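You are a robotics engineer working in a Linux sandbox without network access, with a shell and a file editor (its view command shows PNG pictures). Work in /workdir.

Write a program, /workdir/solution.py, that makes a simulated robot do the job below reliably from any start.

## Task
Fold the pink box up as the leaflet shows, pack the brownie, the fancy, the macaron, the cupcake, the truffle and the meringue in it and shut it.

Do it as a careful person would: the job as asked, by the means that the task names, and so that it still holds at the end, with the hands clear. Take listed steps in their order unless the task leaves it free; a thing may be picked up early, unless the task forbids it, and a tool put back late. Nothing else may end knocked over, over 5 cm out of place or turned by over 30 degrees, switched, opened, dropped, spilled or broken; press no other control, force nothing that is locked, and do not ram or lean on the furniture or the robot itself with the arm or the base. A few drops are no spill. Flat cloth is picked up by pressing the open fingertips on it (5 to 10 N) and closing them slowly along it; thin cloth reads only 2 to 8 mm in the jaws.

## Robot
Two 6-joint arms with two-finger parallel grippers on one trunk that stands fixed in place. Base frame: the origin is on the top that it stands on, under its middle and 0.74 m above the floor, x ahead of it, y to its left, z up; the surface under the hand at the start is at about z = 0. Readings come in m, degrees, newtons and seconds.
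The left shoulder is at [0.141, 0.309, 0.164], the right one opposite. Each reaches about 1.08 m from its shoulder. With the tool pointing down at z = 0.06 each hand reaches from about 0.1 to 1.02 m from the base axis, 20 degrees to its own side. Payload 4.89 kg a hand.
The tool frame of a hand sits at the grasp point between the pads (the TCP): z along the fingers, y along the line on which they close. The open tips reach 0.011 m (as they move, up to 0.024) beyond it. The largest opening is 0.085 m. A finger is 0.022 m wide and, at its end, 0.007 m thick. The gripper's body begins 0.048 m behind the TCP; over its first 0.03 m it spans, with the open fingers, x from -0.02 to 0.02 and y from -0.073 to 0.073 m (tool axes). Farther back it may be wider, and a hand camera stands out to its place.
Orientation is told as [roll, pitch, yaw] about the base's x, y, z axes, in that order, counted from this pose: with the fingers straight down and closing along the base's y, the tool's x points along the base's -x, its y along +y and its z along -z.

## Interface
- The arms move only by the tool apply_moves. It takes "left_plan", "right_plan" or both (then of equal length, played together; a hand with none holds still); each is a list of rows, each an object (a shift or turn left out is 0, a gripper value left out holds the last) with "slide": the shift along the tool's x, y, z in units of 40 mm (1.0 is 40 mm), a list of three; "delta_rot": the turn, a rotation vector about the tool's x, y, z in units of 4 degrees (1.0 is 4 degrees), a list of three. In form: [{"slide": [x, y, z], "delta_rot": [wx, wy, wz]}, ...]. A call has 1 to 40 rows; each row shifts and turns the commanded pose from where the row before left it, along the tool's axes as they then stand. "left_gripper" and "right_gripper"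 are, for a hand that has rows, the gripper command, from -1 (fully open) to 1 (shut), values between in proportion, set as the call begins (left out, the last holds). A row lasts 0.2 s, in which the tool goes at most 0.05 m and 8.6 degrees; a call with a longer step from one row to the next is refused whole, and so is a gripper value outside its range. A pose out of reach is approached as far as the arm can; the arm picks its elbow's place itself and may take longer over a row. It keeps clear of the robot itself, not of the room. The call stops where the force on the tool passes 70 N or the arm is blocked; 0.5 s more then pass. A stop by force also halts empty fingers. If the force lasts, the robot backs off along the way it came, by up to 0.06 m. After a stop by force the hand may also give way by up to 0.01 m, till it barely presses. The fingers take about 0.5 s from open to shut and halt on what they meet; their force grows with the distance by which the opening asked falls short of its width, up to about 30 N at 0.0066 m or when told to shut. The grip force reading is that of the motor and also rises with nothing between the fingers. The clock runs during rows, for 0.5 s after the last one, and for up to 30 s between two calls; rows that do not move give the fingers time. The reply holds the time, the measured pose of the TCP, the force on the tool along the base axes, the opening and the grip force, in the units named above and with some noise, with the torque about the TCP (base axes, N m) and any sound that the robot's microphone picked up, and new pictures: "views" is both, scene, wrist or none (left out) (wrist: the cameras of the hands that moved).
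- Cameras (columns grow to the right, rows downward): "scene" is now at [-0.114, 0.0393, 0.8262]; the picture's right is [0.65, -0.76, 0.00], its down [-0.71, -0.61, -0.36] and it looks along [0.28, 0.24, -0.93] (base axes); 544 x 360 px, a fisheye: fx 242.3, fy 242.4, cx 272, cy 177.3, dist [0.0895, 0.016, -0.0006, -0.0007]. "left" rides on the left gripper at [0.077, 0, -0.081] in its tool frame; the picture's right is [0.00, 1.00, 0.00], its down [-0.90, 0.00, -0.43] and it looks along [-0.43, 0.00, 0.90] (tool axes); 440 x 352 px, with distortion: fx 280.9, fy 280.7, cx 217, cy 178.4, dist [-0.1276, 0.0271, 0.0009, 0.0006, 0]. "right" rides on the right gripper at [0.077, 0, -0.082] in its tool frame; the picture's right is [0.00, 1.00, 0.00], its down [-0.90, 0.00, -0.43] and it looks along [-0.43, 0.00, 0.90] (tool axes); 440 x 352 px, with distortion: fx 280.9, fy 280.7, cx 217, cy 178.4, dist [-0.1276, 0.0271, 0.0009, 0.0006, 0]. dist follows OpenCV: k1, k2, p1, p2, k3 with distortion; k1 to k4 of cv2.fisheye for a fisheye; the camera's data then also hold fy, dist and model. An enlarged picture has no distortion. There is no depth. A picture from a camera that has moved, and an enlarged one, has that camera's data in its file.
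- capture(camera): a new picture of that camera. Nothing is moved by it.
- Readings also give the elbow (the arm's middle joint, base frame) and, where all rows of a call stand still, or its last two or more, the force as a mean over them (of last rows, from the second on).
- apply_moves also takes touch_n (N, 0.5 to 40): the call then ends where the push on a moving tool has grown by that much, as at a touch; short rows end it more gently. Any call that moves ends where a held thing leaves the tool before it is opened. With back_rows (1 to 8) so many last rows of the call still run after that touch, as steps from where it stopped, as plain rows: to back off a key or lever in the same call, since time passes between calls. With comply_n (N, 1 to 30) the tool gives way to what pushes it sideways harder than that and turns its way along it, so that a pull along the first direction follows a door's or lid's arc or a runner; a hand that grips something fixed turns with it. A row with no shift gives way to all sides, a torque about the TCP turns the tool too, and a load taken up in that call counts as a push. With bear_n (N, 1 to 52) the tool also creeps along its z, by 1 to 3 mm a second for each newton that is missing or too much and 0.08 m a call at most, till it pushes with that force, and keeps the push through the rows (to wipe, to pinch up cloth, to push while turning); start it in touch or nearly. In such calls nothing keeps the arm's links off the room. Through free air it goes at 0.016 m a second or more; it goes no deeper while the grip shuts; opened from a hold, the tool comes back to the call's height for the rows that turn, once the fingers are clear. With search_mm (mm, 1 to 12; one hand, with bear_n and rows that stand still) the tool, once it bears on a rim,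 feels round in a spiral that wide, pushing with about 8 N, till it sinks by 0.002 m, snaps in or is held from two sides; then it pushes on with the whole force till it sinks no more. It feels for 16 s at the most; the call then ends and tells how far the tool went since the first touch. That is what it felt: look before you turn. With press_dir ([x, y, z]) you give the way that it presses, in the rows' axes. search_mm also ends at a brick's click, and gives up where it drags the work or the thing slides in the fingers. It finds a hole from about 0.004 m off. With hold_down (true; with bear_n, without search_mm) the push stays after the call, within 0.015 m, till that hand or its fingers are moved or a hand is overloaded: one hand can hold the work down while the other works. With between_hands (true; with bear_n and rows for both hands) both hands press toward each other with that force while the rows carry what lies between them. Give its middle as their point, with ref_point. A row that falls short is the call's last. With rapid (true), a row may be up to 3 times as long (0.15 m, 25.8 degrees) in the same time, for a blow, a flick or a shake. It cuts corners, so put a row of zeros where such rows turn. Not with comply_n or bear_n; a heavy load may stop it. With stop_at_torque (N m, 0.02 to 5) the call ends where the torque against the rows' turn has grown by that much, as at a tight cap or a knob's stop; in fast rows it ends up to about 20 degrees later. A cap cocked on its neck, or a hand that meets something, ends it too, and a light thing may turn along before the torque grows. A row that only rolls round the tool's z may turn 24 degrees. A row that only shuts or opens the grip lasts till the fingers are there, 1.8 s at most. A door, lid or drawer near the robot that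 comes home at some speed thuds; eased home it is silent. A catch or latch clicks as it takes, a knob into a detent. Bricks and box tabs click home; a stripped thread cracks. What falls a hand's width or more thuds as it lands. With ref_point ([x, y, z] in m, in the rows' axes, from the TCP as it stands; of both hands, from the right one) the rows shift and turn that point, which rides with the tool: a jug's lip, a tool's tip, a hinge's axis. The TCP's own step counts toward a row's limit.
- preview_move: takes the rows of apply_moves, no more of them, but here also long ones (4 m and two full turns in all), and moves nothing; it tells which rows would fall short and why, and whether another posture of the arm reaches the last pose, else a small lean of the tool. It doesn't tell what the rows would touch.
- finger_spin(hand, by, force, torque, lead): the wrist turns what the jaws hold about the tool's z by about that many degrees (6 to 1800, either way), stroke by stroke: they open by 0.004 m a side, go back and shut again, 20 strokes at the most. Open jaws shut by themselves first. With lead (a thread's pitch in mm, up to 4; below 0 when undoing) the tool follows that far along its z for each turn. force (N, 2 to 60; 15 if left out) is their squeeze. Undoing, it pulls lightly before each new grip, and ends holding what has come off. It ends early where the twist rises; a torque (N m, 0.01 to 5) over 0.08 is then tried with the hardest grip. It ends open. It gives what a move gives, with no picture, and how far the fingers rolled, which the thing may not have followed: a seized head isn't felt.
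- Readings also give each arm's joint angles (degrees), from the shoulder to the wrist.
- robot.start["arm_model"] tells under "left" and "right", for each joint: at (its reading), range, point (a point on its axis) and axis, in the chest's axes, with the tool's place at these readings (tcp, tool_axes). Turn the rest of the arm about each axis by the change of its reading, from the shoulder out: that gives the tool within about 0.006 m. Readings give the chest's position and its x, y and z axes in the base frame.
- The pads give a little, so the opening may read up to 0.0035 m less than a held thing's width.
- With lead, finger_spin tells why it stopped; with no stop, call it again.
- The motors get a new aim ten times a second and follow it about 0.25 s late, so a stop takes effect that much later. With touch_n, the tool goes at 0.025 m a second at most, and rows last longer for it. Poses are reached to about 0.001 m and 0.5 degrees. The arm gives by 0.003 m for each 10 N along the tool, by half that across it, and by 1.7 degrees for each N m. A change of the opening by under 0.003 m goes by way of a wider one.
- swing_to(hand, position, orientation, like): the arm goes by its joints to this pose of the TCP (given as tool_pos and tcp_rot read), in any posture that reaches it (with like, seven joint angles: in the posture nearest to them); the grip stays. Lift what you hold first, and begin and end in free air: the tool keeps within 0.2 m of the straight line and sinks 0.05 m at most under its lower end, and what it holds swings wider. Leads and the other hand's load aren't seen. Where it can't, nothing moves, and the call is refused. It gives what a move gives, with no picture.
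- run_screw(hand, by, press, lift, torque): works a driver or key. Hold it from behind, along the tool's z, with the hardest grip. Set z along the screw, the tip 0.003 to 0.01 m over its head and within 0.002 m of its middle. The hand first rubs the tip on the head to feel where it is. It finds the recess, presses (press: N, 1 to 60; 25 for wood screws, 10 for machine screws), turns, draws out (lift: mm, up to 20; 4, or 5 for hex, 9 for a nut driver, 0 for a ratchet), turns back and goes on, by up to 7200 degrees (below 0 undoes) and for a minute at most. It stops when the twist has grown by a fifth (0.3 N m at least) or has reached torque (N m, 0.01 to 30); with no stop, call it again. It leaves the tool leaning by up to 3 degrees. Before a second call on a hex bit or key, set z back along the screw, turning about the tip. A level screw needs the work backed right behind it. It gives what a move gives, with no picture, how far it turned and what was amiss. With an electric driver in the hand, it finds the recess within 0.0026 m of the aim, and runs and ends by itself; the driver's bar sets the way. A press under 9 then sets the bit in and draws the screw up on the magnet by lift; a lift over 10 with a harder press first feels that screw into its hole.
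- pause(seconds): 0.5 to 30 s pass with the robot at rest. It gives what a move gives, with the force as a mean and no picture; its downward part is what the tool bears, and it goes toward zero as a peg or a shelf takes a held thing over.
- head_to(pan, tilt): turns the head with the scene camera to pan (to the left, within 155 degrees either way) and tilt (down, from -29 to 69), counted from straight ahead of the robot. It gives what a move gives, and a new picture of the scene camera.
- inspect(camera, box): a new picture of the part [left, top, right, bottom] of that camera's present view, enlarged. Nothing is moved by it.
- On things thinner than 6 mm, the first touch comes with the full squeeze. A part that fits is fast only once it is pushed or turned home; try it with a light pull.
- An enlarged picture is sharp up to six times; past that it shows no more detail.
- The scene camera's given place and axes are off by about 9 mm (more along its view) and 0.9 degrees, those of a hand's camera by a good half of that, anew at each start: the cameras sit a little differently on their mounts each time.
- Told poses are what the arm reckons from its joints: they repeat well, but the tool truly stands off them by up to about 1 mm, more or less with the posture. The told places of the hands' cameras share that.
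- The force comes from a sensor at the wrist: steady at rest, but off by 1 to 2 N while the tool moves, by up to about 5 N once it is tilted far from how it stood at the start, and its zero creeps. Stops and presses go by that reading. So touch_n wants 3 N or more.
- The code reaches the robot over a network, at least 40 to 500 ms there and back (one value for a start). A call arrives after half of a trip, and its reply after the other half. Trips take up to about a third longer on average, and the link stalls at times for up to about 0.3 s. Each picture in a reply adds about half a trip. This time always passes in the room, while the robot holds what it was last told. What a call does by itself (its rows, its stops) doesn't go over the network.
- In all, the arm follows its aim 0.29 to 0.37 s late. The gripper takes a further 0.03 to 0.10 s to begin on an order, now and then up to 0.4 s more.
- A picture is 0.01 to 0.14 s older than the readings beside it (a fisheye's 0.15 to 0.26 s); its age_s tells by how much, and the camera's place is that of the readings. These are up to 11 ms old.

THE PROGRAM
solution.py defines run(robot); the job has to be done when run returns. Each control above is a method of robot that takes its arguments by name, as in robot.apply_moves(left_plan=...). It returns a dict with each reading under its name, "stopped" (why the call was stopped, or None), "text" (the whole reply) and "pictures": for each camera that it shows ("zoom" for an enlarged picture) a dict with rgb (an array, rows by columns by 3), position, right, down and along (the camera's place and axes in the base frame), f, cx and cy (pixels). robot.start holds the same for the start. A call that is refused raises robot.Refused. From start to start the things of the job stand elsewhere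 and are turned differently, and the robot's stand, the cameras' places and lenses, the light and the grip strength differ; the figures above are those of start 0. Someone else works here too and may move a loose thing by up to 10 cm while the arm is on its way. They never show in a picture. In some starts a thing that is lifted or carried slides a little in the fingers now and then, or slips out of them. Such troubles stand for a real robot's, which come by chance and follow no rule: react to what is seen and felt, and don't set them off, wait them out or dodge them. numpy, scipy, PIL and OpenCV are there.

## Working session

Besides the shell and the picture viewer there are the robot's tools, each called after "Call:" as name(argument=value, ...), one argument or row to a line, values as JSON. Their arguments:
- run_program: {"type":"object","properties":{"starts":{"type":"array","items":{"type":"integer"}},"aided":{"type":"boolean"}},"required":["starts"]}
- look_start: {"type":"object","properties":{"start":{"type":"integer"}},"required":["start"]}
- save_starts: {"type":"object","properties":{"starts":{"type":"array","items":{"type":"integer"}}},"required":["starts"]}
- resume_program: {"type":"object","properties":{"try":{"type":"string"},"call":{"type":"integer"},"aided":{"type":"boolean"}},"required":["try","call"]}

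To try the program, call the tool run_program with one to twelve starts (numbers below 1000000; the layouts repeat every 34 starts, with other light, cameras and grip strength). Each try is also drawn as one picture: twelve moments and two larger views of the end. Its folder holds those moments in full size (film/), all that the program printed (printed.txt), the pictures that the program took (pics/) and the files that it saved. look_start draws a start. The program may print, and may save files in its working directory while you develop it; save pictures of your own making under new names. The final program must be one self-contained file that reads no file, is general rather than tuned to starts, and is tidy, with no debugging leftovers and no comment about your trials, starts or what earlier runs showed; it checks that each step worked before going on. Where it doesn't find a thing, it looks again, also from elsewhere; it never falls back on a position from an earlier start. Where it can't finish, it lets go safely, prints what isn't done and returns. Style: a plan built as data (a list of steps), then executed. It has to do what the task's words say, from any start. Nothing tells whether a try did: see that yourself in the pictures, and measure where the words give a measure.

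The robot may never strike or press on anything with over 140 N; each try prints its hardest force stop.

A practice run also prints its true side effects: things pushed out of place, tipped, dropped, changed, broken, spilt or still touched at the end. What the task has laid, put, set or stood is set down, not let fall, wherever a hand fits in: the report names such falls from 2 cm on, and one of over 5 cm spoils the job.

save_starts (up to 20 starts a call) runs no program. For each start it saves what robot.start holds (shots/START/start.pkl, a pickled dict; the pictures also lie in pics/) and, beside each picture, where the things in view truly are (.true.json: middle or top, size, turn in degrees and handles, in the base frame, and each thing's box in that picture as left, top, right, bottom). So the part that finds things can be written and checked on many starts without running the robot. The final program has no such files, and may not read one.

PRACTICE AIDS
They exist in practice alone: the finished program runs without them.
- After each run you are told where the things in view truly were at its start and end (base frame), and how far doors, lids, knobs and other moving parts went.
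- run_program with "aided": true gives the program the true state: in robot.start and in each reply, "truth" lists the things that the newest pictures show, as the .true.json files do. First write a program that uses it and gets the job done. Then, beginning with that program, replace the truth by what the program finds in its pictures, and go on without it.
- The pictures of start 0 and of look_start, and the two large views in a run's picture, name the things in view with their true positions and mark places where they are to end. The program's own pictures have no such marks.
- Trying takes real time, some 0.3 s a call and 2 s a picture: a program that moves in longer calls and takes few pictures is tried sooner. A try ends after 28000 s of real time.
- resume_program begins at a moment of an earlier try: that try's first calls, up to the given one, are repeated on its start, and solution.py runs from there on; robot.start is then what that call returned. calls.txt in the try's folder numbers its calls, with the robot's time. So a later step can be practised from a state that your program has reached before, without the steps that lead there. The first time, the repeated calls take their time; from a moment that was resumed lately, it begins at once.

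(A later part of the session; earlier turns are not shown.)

View /workdir/tmp/m.png

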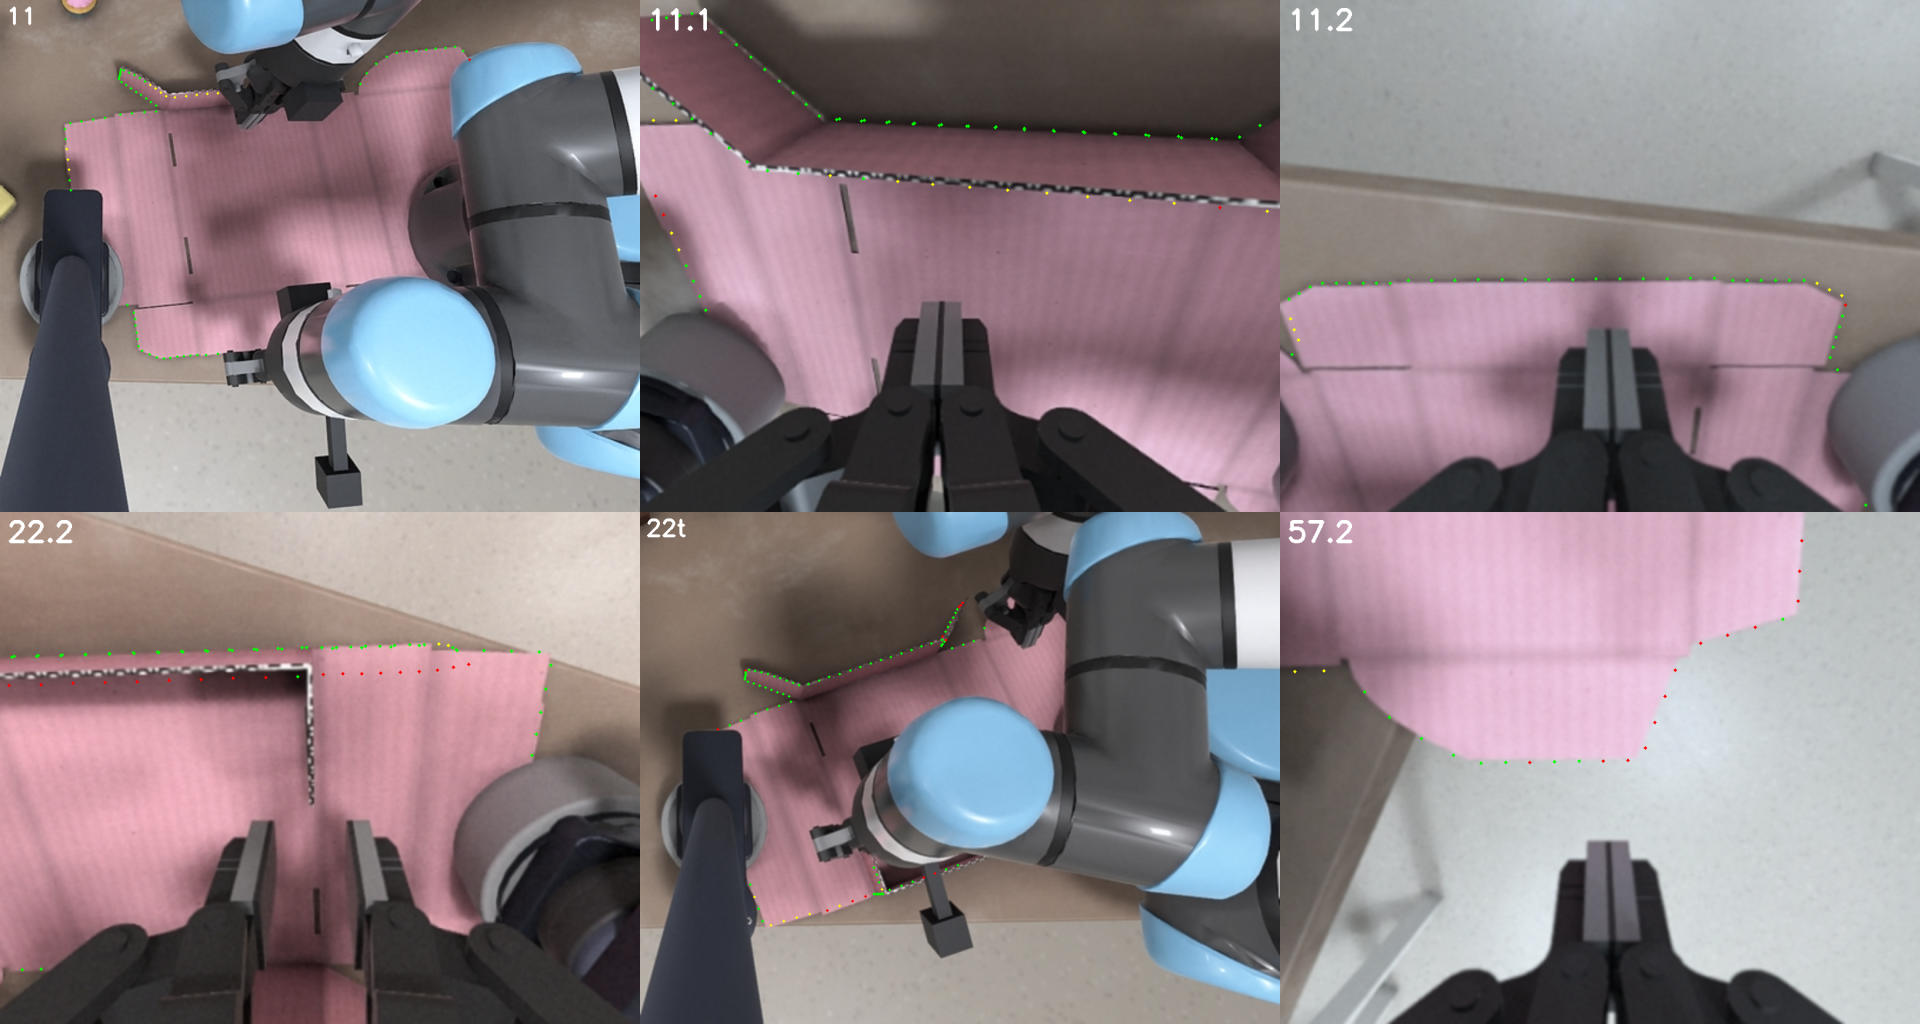

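```bash
cd /workdir && ls && wc -l src/*.py && cat mk.sh
```

```text
__pycache__
aid.py
arm.py
cam.py
dev.py
dry.sh
e1.py
e2.py
e3.py
e4.py
e5.py
e6.py
e7.py
e8.py
e9.py
ed.py
exp_common.py
kin.py
lib0.py
load.py
log.py
looks.py
mk.sh
mont.py
opt.py
pics
pr.sh
res.py
runs
search.py
shots
solution.py
src
start0
sur.py
tmp
  253 src/a_geometry.py
  202 src/b_motion.py
  144 src/c_paths.py
  519 src/d_eyes.py
  491 src/e_job.py
   74 src/f_plan.py
 1683 total
#!/bin/bash
cat src/*.py "$@" > solution.py && python3 -m py_compile solution.py && echo built
```

```bash
cd /workdir && cat src/d_eyes.py | head -620
```

```text
# ---------------------------------------------------------------- pictures


class Picture:
    """An undistorted picture, with its camera's pose and the robot's capsules at that moment."""

    def __init__(self, camera, shot, capsules, radii):
        self.camera = camera
        self.lens = np.array([[shot["f"], 0, shot["cx"]], [0, shot.get("fy") or shot["f"], shot["cy"]], [0, 0, 1]])
        self.rgb = np.float32(shot["rgb"])
        if np.any(shot.get("dist")):
            self.rgb = cv2.undistort(self.rgb, self.lens, np.array(shot["dist"]))
        axes = np.transpose([shot["right"], shot["down"], shot["along"]])
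        self.pose = self.told = frame(np.multiply(shot["position"], 1000), axes)
        own = segment_gaps(capsules, self.pose[:3, 3] + np.outer((0, 1), UP)) < radii + 4
        self.capsules, self.radii = capsules[~own], radii[~own]

    def mount(self, error):
        """Corrects the camera's pose: a shift and a turn on its mount, and a shift of what carries it."""
        shift, twist = error[:6].reshape(2, 3) @ (np.eye(3) if self.camera == "scene" else self.told[:3, :3].T)
        self.pose = frame(self.told[:3, 3] + shift + error[6:], turn(twist, 1) @ self.told[:3, :3])
        return self

    def local(self, points):
        return (points - self.pose[:3, 3]) @ self.pose[:3, :3]

    def pixels(self, points):
        seen = self.local(points) @ self.lens.T
        return seen[..., :2] / np.maximum(seen[..., 2:], 1)

    def rays(self, pixels):
        """The ways from the camera through pixels, scaled to a depth of 1."""
        return np.insert(pixels, 2, 1, -1) @ (self.pose[:3, :3] @ np.linalg.inv(self.lens)).T

    def points(self, pixels, height=0):
        rays = self.rays(pixels)
        return self.pose[:3, 3] + rays * (self.pose[2, 3] - height) / np.maximum(-rays[..., 2:], 0.05)

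    def shows(self, points):
        """Whether points lie in the picture, and not behind the robot."""
        pixels = self.pixels(points)
        shown = (pixels > 4).all(-1) & (pixels < np.array(self.rgb.shape[1::-1]) - 5).all(-1)
        lines = np.stack(np.broadcast_arrays(self.pose[:3, 3], points[shown]), 1)
        shown[shown] = (segment_gaps(lines[:, None], self.capsules) > self.radii).all(1)
        return shown

    def grid(self, step):
        rows, columns = self.rgb.shape[:2]
        return np.stack(np.meshgrid(np.arange(0, columns, step), np.arange(0, rows, step)), -1) + (step - 1) / 2

    def unhidden(self, height):
        """For each pixel, how far it sees past the robot down to this height: from 0 to 1."""
        return cv2.resize(np.float32(self.shows(self.points(self.grid(8), height))), self.rgb.shape[1::-1])

    def depths(self, pixels, outlines):
        """At what depth each pixel meets the nearest of these flat, convex outlines."""
        corners, rays = outlines - self.pose[:3, 3], self.rays(pixels)
        fans = np.cross(corners, np.roll(corners, -1, 1))
        normals = fans.sum(1)
        heights = dot(normals, corners[:, 0])
        inside = ((fans * np.sign(heights)[:, None, None]) @ rays.T >= 0).all(1)
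        return np.where(inside, heights[:, None] / (normals @ rays.T + 1e-9), np.inf).min(0)


def read(image, pixels):
    """The values of an image at an (n, m, 2) array of pixels; 0 outside it."""
    return cv2.remap(image, np.float32(pixels), None, cv2.INTER_LINEAR)


def pinkness(rgb):
    """About 0 on the table and on the robot, and over PINK on the card."""
    return np.log(rgb + 12) @ np.float32([1, -2, 1])


# ---------------------------------------------------------------- finding the box

PINK = 0.24
MOUNT_ERROR = {"scene": np.repeat([7, 0.6, 1], 3), **dict.fromkeys(HANDS, np.repeat([3.5, 0.35, 0.6], 3))}
Match = namedtuple("Match", "picture chosen faces pixels normals scale support")


def on_card(point, panels=PANELS.values()):
    return any(cv2.pointPolygonTest(np.float32(p.outline), tuple(map(float, point)), False) >= 0 for p in panels)


def rim_samples():
    """Along all outlines: the panel's number, a point, the way out of the panel, and whether it is a cut edge."""
    samples = []
    for number, panel in enumerate(PANELS.values()):
        corners = np.array(panel.outline, float)
        for a, b in zip(corners, np.roll(corners, -1, 0)):
            out = np.array([b[1] - a[1], a[0] - b[0]]) / norm(b - a)
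            count = int(norm(b - a) / (6 if "ear" in list(PANELS)[number] else 11))
            for point in a + np.outer((np.arange(count) + 0.5) / max(count, 1), b - a):
                samples.append((number, (*point, 0, 1), (*out, 0, 0), not on_card(point + out)))
    return [np.array(column) for column in zip(*samples)]


def face_samples():
    samples = [(number, (x, y, 0, 1)) for number, panel in enumerate(PANELS.values())
               for x in range(-138, 139, 23) for y in range(-320, 186, 22) if on_card((x, y), [panel])]
    return [np.array(column) for column in zip(*samples)]


RIM_PANEL, RIM_POINT, RIM_OUT, RIM_CUT = rim_samples()
FACE_PANEL, FACE_POINT = face_samples()
CORNERS = np.array([[(*p.outline[min(i, len(p.outline) - 1)], 0, 1) for i in range(7)] for p in PANELS.values()])


def box_poses(place, angles):
    return (on_table(*place) @ np.array(list(panel_poses(angles).values())))[:, :3]


def each(poses, vectors):
    return np.einsum("nij,n...j->n...i", poses, vectors)


def match_rim(picture, poses, reach):
    """Looks across each edge of the model that should show, up to reach mm off, for where the pink ends."""
    frames = poses[RIM_PANEL]
    middles, outs = each(frames, RIM_POINT), each(frames, RIM_OUT)
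    sight = picture.pose[:3, 3] - middles
    # The pink ends on the card's near face at a cut, but goes on round a crease.
    face = np.sign(dot(sight, frames[:, :, 2])) * np.where(RIM_CUT, 1, -np.sign(dot(sight, outs)))
    faces = RIM_POINT + CARD / 2 * (np.outer(face, (0, 0, 1, 0)) + RIM_OUT * ~RIM_CUT[:, None] / 2)
    points = each(frames, faces)
    pixels, depth = picture.pixels(points), np.maximum(picture.local(points)[:, 2], 1)
    normals = (picture.pixels(points + np.cross(frames[:, :, 2], outs)) - pixels)[:, ::-1] * (1, -1)
    normals *= (np.sign(dot(normals, picture.pixels(points + outs) - pixels)) / (norm(normals) + 1e-9))[:, None]
    scale = picture.lens[0, 0] / depth
    inner, at, *outer = (picture.depths(pixels + normals * (side * (1 + scale))[:, None], each(poses, CORNERS))
                         for side in (-1, 0, 1, 3))
    bare = np.isinf(outer).all(0)
    cut_shows = RIM_CUT & (CARD * scale * dot(outs, sight) / norm(sight) > 0.7) & (middles[:, 2] > 5) & (reach < 8)
    in_front = (at > depth - np.where(RIM_CUT, 0.5, 3)) & (inner > depth - 25) & np.isfinite(inner)
    chosen = (depth > 50) & in_front & (bare | cut_shows)
    chosen[chosen] = picture.shows(points[chosen])
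    faces, pixels, normals, scale = faces[chosen], pixels[chosen], normals[chosen], scale[chosen]
    if not chosen.any():
        return Match(picture, chosen, faces, pixels, normals, scale, scale)
    step = np.maximum(reach * scale / 12, 0.5)[:, None]
    offsets = np.arange(-15, 16) * step
    colours = read(picture.rgb, pixels[:, None] + normals[:, None] * offsets[..., None])
    colours = cv2.blur(colours, (3, 1))
    pink, tint = pinkness(colours), colours @ (1, -2, 1)
    before, after = np.maximum(pink[:, :-6], pink[:, 1:-5]), np.minimum(pink[:, 5:-1], pink[:, 6:])
    evidence = np.clip((1 - after / np.maximum(before, PINK) - 0.12) / 0.25, 0, 1) * (before > PINK)
    slope = np.where(bare[chosen, None], tint[:, 1:-3] - tint[:, 3:-1], pink[:, 1:-3] - pink[:, 3:-1])
    left, peak, right = slope[:, :-2], slope[:, 1:-1], slope[:, 2:]
    found = offsets[:, 3:-3] + step * np.clip((right - left) / (4 * peak - 2 * left - 2 * right + 1e-6), -0.5, 0.5)
    merit = evidence * (peak >= np.maximum(left, right)) * np.exp(-2 * (found / (reach * scale[:, None])) ** 2)
    best = found[np.arange(len(found)), merit.argmax(1)]
    return Match(picture, chosen, faces, pixels + normals * best[:, None], normals, scale, merit.max(1))


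def misfit(matches, poses):
    """How far, in mm, the model's edges lie off those that were found."""
    return np.concatenate([
        dot(m.picture.pixels(each(poses[RIM_PANEL[m.chosen]], m.faces)) - m.pixels, m.normals) / m.scale * (m.support > 0.15)
        for m in matches])


def edges_seen(pictures, place, angles, reach=4):
    """The length of edge, in cm, that shows where the model has it, and the length that should.

    Edges of the model that fall on one another in a picture count once.
    """
    poses, seen, due = box_poses(place, angles), 0, 1
    for picture in pictures:
        m = match_rim(picture, poses, reach)
        apart = (m.pixels[:, None] - m.pixels) / m.scale[:, None]
        crowd = np.clip(1 - norm(apart) / 10, 0, 1) * np.clip(2 - np.abs(dot(apart, m.normals)) / 1.5, 0, 1)
        seen, due = seen + (m.support / crowd.sum(0)).sum(), due + (1 / crowd.sum(0)).sum()
    return seen, due


def share_seen(pictures, place, angles):
    return np.divide(*edges_seen(pictures, place, angles))


def agreement(pictures, place, angles):
    return np.dot(edges_seen(pictures, place, angles), (1, -0.4))


def fit_rim(pictures, model, values, spreads, reaches):
    """Tunes the values that model(values) turns into the panels' poses, till the edges fit the pictures."""
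    start = values
    for reach in reaches:
        poses = model(values)
        matches = [match_rim(picture, poses, reach) for picture in pictures]

        def errors(values):
            off = misfit(matches, model(values))
            return np.append(off / (1 + (5 * off / reach) ** 2) ** 0.35, (values - start) / spreads)

        values = least_squares(errors, values, x_scale=spreads, ftol=1e-3, max_nfev=8).x
    return values


def fit_box(pictures, place, angles, free=(), reaches=(12, 6, 3)):
    """The place, and the angles with those of the free creases tuned, that fit the pictures best."""
    def tuned(values):
        return values[:3], {**angles, **dict(zip(free, values[3:]))}

    values = np.array([*place, *(angles[name] for name in free)], float)
    spreads = np.array([15, 15, 5] + [5] * len(free), float)
    return tuned(fit_rim(pictures, lambda v: box_poses(*tuned(v)), values, spreads, reaches))


def search_box(picture, angles, yaws):
    """The place near the robot where the box would cover most pink and least else."""
    pink = pinkness(cv2.GaussianBlur(picture.rgb, (0, 0), 1.5)) > PINK
    value = cv2.GaussianBlur(np.float32(np.where(pink, 1, -picture.unhidden(0))), (0, 0), 4)
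    shifts = np.array([(x, y, 0) for x in range(-110, 300, 12) for y in range(-380, -20, 12)])
    scores = np.array([read(value, picture.pixels(each(box_poses((0, 0, yaw), angles)[FACE_PANEL], FACE_POINT)
                                                  + shifts[:, None])).sum(1) for yaw in yaws])
    row, column = np.unravel_index(scores.argmax(), scores.shape)
    return np.array([*shifts[column, :2], yaws[row]], float)


def likely_shapes(name):
    """The crease angles that a panel, with what hangs on it, may have once it has been worked on."""
    if name.endswith("side"):
        return [{name: a, name[:-4] + "front ear": ears, name[:-4] + "back ear": ears}
                for a in range(0, 103, 3) for ears in ((0, -20, -41) if a > 55 else (0,))] + [{name: a} for a in range(75, 103, 3)]
    if name == "front wall":
        return [{name: a, "wall top": top, "inner wall": inner} for a in range(0, 91, 2)
                for top, inner in ((0, 0), (1, 11), (45, 45))]
    if name == "lid":
        ajar = [(wall, lid) for wall in (20, 30, 40, 45, 50, 55, 65, 75, 84) for lid in range(0, 70, 4)]
        return ([{"back wall": wall, "lid": lid, "lid flap": 50} for wall, lid in [(0, 0)] + ajar]
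                + [{"back wall": 88, "lid": lid, "lid flap": 87} for lid in range(93, 77, -2)])
    return [{name: a} for a in range(-84 if name.endswith("ear") else 0, 112, 3)]


# ---------------------------------------------------------------- finding the other things

# Logarithms of red over green, of blue over green and of brightness, each less that of the table.
TONES = {
    "table": (0, 0, 0), "shadow": (0, -0.01, -0.7), "black": (-0.06, 0.06, -1.3), "white": (-0.1, 0.08, 0.35),
    "grey": (-0.14, 0.13, -0.2), "blue": (-0.28, 0.22, -0.3), "pink": (0.18, 0.2, 0), "green": (-0.26, -0.16, 0),
    "mint": (-0.24, -0.05, 0.25), "yellow": (-0.04, -0.26, 0.1), "cream": (-0.1, -0.15, 0.42),
    "orange": (0.12, -0.3, -0.1), "chocolate": (0.23, -0.09, -0.8),
}
# The tones that mark a thing out, those of its trimming, the radius of its corners, and its
# profile as pairs of a height and a share of its full width.
Look = namedtuple("Look", "tones trimming corner profile")
LOOKS = {
    "brownie": Look(["chocolate"], ["white", "grey"], 2, [(0, 1), (21.5, 0.99)]),
    "fancy": Look(["yellow", "cream"], ["pink", "orange"], 7, [(13, 1.04), (23, 0.93)]),
    "macaron": Look(["green", "mint"], [], 20.5, [(0, 0.8), (7, 1.04), (20.5, 1), (23, 0.8)]),
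    "cupcake": Look(["orange", "blue"], ["pink"], 20, [(0, 0.71), (18.5, 1), (28, 0.74), (37, 0.2)]),
    "truffle": Look(["chocolate"], ["orange"], 15.5, [(0, 0.72), (13, 1.04), (22.5, 0.82), (26, 0.4)]),
    "meringue": Look(["white", "grey"], [], 20, [(3, 0.98), (13, 0.88), (31, 0.12)]),
    "plug": Look(["white", "grey"], ["black"], 34, [(0, 1), (4, 1), (27, 0.1)]),
}
SIZES = {"plug": (68, 68), **{name: sweet[:2] for name, sweet in SWEETS.items()}}
RINGS = np.array([0.35, 0.6, 0.8, 0.9, 0.96, 1.04, 1.1, 1.2, 1.35])
RECOGNISED = 0.48


def body_points(name):
    around = np.array([(cos(a), sin(a)) for a in np.arange(7.5, 360, 15)])
    corner = LOOKS[name].corner
    ring = np.sign(around) * (np.divide(SIZES[name], 2) - corner) + corner * around
    return np.array([(*point * share, z) for z, share in LOOKS[name].profile for point in ring])


def tone(rgb):
    return np.log(rgb + 12) @ np.float32([[1, 0, 1 / 3], [-1, -1, 1 / 3], [0, 1, 1 / 3]])


def table_tone(pictures):
    tones = []
    for picture in pictures:
        points, colours = picture.points(picture.grid(8)), read(picture.rgb, picture.grid(8))
        near = (np.abs(points[..., :2] - (160, 0)) < (220, 500)).all(-1)
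        tones.append(tone(colours[near & picture.shows(points) & (pinkness(colours) < PINK)]))
    return np.median(np.concatenate(tones), 0)


class Sighting:
    """Looks for one thing in one picture."""

    def __init__(self, name, picture, table):
        self.name, self.picture, self.body = name, picture, body_points(name)
        tones = tone(cv2.GaussianBlur(picture.rgb, (0, 0), 0.8)) - table
        odds = {key: np.exp(-norm((tones - value) * np.float32([60, 60, 7]))) for key, value in TONES.items()}
        total = sum(odds.values())
        own, trimming = (sum(odds[key] for key in keys) / total for keys in LOOKS[name][:2])
        self.layers = np.float32(tones * (2, 2, 1)), np.float32(own), np.float32(own + trimming)

    def merit(self, pose):
        """Near 1 where the thing's tones fill its outline and end sharply there."""
        hull = cv2.convexHull(np.float32(self.picture.pixels(carry(pose, self.body))))[:, 0]
        hull = np.append(hull, hull[:1], 0)
        run = np.append(0, np.cumsum(norm(np.diff(hull, axis=0))))
        rim = np.transpose([np.interp(np.arange(96) / 96 * run[-1], run, part) for part in hull.T])
        rings = rim.mean(0) + (rim - rim.mean(0)) * RINGS[:, None, None]
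        tones, own, fitting = (read(layer, rings) for layer in self.layers)
        filled = fitting[:5].mean() * min(own[:5].mean() / 0.12, 1) - own[5:].mean()
        sharp = np.tanh(norm(tones[[3, 4]] - tones[[6, 5]]) / 0.4).mean()
        return filled * (0.55 + 0.7 * sharp)

    def settle(self, place):
        """The best place close to this one, and its merit."""
        cornered = 2 * LOOKS[self.name].corner < SIZES[self.name][1]
        starts = [np.array([place[0] + x, place[1] + y, yaw]) for x in (-6, 0, 6) for y in (-6, 0, 6)
                  for yaw in (range(0, 180, 20) if cornered else [0])]
        start = max(starts, key=lambda start: self.merit(on_table(*start)))
        simplex = start + np.array([(-2, -2, 0), (3, 0, 0), (0, 3, 0), (0, 0, 8)])
        best = minimize(lambda place: -self.merit(on_table(*place * (1, 1, cornered))), start, method="Nelder-Mead",
                        options={"initial_simplex": simplex, "xatol": 0.2, "fatol": 1e-3, "maxfev": 120})
        return best.x * (1, 1, cornered), -best.fun

    def search(self, middle, span, free):
        """The best place within span of middle for which free(points) holds, and its merit."""
        ground = np.stack(np.meshgrid(*(np.arange(m - span, m + span, 2) for m in middle[:2]), [15]), -1)[:, :, 0]
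        plan = np.uint8(read(self.layers[1], self.picture.pixels(ground)) > 0.5)
        plan = cv2.morphologyEx(plan, cv2.MORPH_CLOSE, np.ones((3, 3)))
        for outline in cv2.findContours(plan, cv2.RETR_LIST, cv2.CHAIN_APPROX_SIMPLE)[0]:
            if np.ptp(outline, 0).max() < 40:
                cv2.fillConvexPoly(plan, cv2.convexHull(outline), 1)
        near, far = (cv2.GaussianBlur(np.float32(plan), (0, 0), SIZES[self.name][1] / n) for n in (7, 3.5))
        blobs = near - far
        peaks = (blobs == cv2.dilate(blobs, np.ones((11, 11)))) & (blobs > 0.06)
        peaks[peaks] = free(ground[peaks])
        spots = ground[peaks][np.argsort(-blobs[peaks])[:6]]
        return max(map(self.settle, spots), key=lambda fit: fit[1], default=(None, 0))


def fit_border(pictures, paleness, pale, dark, middle, spans):
    """The place where each of a model's pale points most surely shows paler than its dark neighbour."""
    images = [cv2.GaussianBlur(9 + tone(p.rgb) @ np.float32(paleness), (0, 0), 1) for p in pictures]
    spans, steps = np.array(spans, float), np.array([9.0, 12.0, 2.5])
    for _ in range(4):
        axes = [np.arange(-span, span + step / 2, step) for span, step in zip(spans, steps)]
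        places = middle + np.stack(np.meshgrid(*axes), -1).reshape(-1, 3)
        turns = Rotation.from_rotvec(np.outer(places[:, 2], UP), degrees=True).as_matrix()
        sides = [np.einsum("nij,mj->nmi", turns, side) + places[:, None] * (1, 1, 0) for side in (pale, dark)]
        merits = 0
        for picture, image in zip(pictures, images):
            a, b = (read(image, picture.pixels(side)) for side in sides)
            merits = merits + (np.tanh((a - b) / 0.3) * (np.minimum(a, b) > 2)).mean(1)
        middle, spans, steps = places[merits.argmax()], steps * 1.5, steps / 2
        pale, dark = (5 * pale + dark) / 6, (pale + 5 * dark) / 6
    return middle, merits.max()


def find_leaflet(picture):
    half, slope = LEAFLET_SIZE[1] / 2, np.array([sin(LEAFLET_SLOPE), 0, cos(LEAFLET_SLOPE)])
    border = [((0, y, 0), slope) for y in np.linspace(15 - half, half - 15, 16)]
    border += [(slope * up + (0, side * half, 0), (0, -side, 0)) for up in range(15, 130, 15) for side in (1, -1)]
    points, inward = np.moveaxis(border, 1, 0)
    return fit_border([picture], (-1, 1, 1), points + 10 * inward, points - 10 * inward, (350, -170, 0), (130, 300, 20))


def find_wall(pictures, leaflet):
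    """The table's far edge, from where it shows to either side of the leaflet."""
    points = np.array([(0, y, 0) for y in range(-760, 480, 20) if abs(y - 1.25 * leaflet[1]) > 310])
    return fit_border(pictures, (-2, 2, 0), points + (14, 0, 0), points - (14, 0, 0), (650, 0, 0), (150, 0, 2.5))


# ---------------------------------------------------------------- what the robot knows of the table

BOX_GROUND = (-250, -500), (330, 60)
SWEET_GROUND = (-100, -130), (620, 540)
LEAFLET_GROUND = (200, -620), (760, 200)


class Eyes:
    """Takes pictures and keeps track of the box, its creases and the sweets."""

    def __init__(self, robot, arms):
        self.robot, self.arms = robot, arms
        self.mounts = {camera: np.zeros(9) for camera in MOUNT_ERROR}
        self.tables = {}  # the table's tone in each camera
        self.fisheye = None
        self.place = None  # x, y and yaw of the box
        self.angles = {}
        self.worked = set()  # panels that a hand has been at
        self.fixed = set()  # creases that are locked
        self.sweets = {}  # x, y and yaw of each

    def view(self, camera, ground=BOX_GROUND):
        """A picture from a hand, or an enlarged one of a part of the table from the head."""
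        if camera == "scene":
            lens = self.fisheye
            corners = np.array([(x, y, 0) for x, _ in ground for _, y in ground]) / 1000 - lens["position"]
            corners = corners @ np.transpose([lens["right"], lens["down"], lens["along"]])
            pixels = cv2.fisheye.distortPoints((corners[:, :2] / corners[:, 2:])[None], np.eye(3), np.array(lens["dist"]))[0]
            pixels = np.clip(pixels * lens["f"] + (lens["cx"], lens["cy"]), 0, np.subtract(lens["rgb"].shape[1::-1], 1))
            shot = self.robot.inspect(camera=camera, box=[int(p) for p in (*pixels.min(0), *pixels.max(0))])["pictures"]["zoom"]
        else:
            self.robot.pause(seconds=0.5)
            shot = self.robot.capture(camera=camera)["pictures"][camera]
        return Picture(camera, shot, *self.arms.body()).mount(self.mounts[camera])

    def box_views(self):
        return [self.view("scene")] + [self.view(hand) for hand in HANDS if self.arms.aim[hand][2, 3] < 250]

    def survey(self, pan):
        """Finds the flat blank and all round it with the head's camera."""
        self.fisheye = self.robot.head_to(pan=pan, tilt=68)["pictures"]["scene"]
        picture = self.view("scene")
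        self.place = search_box(picture, {}, np.arange(-180, 180, 4))
        self.accept([picture], *self.locate([picture]))
        self.see_surroundings()

    def see_surroundings(self):
        pictures = [self.view("scene", ground) for ground in (SWEET_GROUND, LEAFLET_GROUND)]
        self.tables["scene"] = table_tone(pictures[:1])
        leaflet, clearly = find_leaflet(pictures[1])
        wall, plainly = find_wall(pictures, leaflet)
        if clearly < 0.4 or plainly < 0.15:
            raise Trouble("the leaflet and the wall behind it are not to be seen")
        self.arms.leaflet, self.arms.wall = leaflet - (3, 0, 0), wall + (6, 0, 0)
        self.find_sweets(pictures[0])

    def calibrate(self, views):
        """Finds how the cameras sit from pictures of the flat blank."""
        def model(values):
            self.mounts = dict(zip(MOUNT_ERROR, values[3:].reshape(3, 9)))
            for picture in pictures:
                picture.mount(self.mounts[picture.camera])
            return box_poses(values[:3], {})

        pictures, earlier = views + [self.view("scene")], self.mounts
        values = fit_rim(pictures, model, np.append(self.place, np.zeros(27)),
                         np.concatenate([(50, 50, 10), *MOUNT_ERROR.values()]), (50, 35, 20, 10, 5, 3, 3))
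        model(values)
        if min(share_seen([picture], values[:3], {}) for picture in pictures) < 0.4:
            self.mounts = earlier
            raise Trouble("the pictures of the blank do not agree")
        self.tables["left"] = table_tone([view for view in views if view.camera == "left"])
        self.accept(pictures, values[:3], {})
        self.see_surroundings()

    def loose(self, angles):
        return [name for name, angle in angles.items() if abs(angle) > 5 and name not in self.fixed]

    def locate(self, pictures):
        """Fits the box where it is expected and, if it does not show well there, wherever it may have got to."""
        def fitted(place):
            place = fit_box(pictures[:1], place, self.angles, reaches=(24, 12))[0]
            return fit_box(pictures, place, self.angles, self.loose(self.angles), (9, 5, 3))

        fits = [fitted(self.place)]
        if share_seen(pictures, *fits[0]) < 0.7:
            fits.append(fitted(search_box(pictures[0], self.angles, self.place[2] + np.arange(-60, 61, 4))))
        return max(fits, key=lambda fit: agreement(pictures, *fit))

    def accept(self, pictures, place, angles):
        seen, due = edges_seen(pictures, place, angles, 7)
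        self.quality = seen / due, due
        if seen < max(0.4 * due, 12):
            raise Trouble("the box does not show as it should")
        self.place = place
        self.arms.edges = box_edges(place, self.angles)

    def see_box(self, *names):
        """Measures where the box is, and how the named panels stand."""
        pictures = self.box_views()
        place, angles = self.locate(pictures)
        for name in names:
            shapes = sorted(likely_shapes(name), key=lambda shape: -agreement(pictures, place, {**self.angles, **shape}))
            rivals = []
            for shape in shapes:
                if len(rivals) < 4 and all(abs(shape[name] - rival[name]) > 6 for rival in rivals):
                    rivals.append({**self.angles, **shape})
            place, angles = max((fit_box(pictures, place, rival, self.loose(rival), (7, 5, 3)) for rival in rivals),
                                key=lambda fit: agreement(pictures, *fit))
            self.angles = angles
        self.accept(pictures, place, angles)

    def find_box(self):
        """Measures the box anew, with each panel that has been worked on and is not locked."""
        worked = {*self.worked, *self.loose(self.angles)} - self.fixed - {"wall top", "inner wall", "back wall"}
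        self.see_box(*(["lid"] if "lid" in worked else [name for name in PANELS if name in worked]))

    def fix(self, angles):
        self.angles.update(angles)
        self.fixed.update(angles)

    def clear_ground(self, picture, points):
        """Whether points of the table are in plain view: not behind the robot, the leaflet or the wall."""
        sight = np.linspace(points, picture.pose[:3, 3], 40)
        return picture.shows(points) & (self.arms.to_furniture(sight).min(0) > 0) & (points[:, 0] > -190)

    def find_sweets(self, picture):
        """Notes each thing that the picture shows. What the head does not show counts as lost."""
        middle = picture.points(picture.lens[:2, 2])
        found = {name: Sighting(name, picture, self.tables[picture.camera]).search(middle, 520, partial(self.clear_ground, picture))
                 for name in LOOKS}
        if picture.camera == "scene":
            self.sweets = {}
        for name, (place, merit) in found.items():
            if merit > RECOGNISED and not any(m > merit and norm((p - place)[:2]) < 20 for p, m in found.values()):
                self.sweets[name] = place

    def see_sweet(self, name):
        """Where the left hand's camera shows a sweet, near where it was last; None if it does not."""
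        picture = self.view("left")
        sighting = Sighting(name, picture, self.tables["left"])
        place, merit = sighting.search(self.sweets.pop(name), 160, lambda points: self.arms.to_furniture(points) > 0)
        self.quality = merit, 0
        if merit > RECOGNISED:
            self.sweets[name] = place
        return self.sweets.get(name)

    def holds(self, name, in_hand):
        """Whether a sweet shows in the left hand's fingers, off the table."""
        sighting, pose = Sighting(name, self.view("left"), self.tables["left"]), self.arms.pose("left")
        merit, slip = max((sighting.merit(raised(pose @ frame((x, y, 0)) @ in_hand, -slip)), slip)
                          for slip in range(-2, 20, 2) for x in (-2, 0, 2) for y in range(-6, 7, 2))
        self.quality = merit, slip
        return merit > 0.33 and slip < (pose @ in_hand)[2, 3] - 7
```

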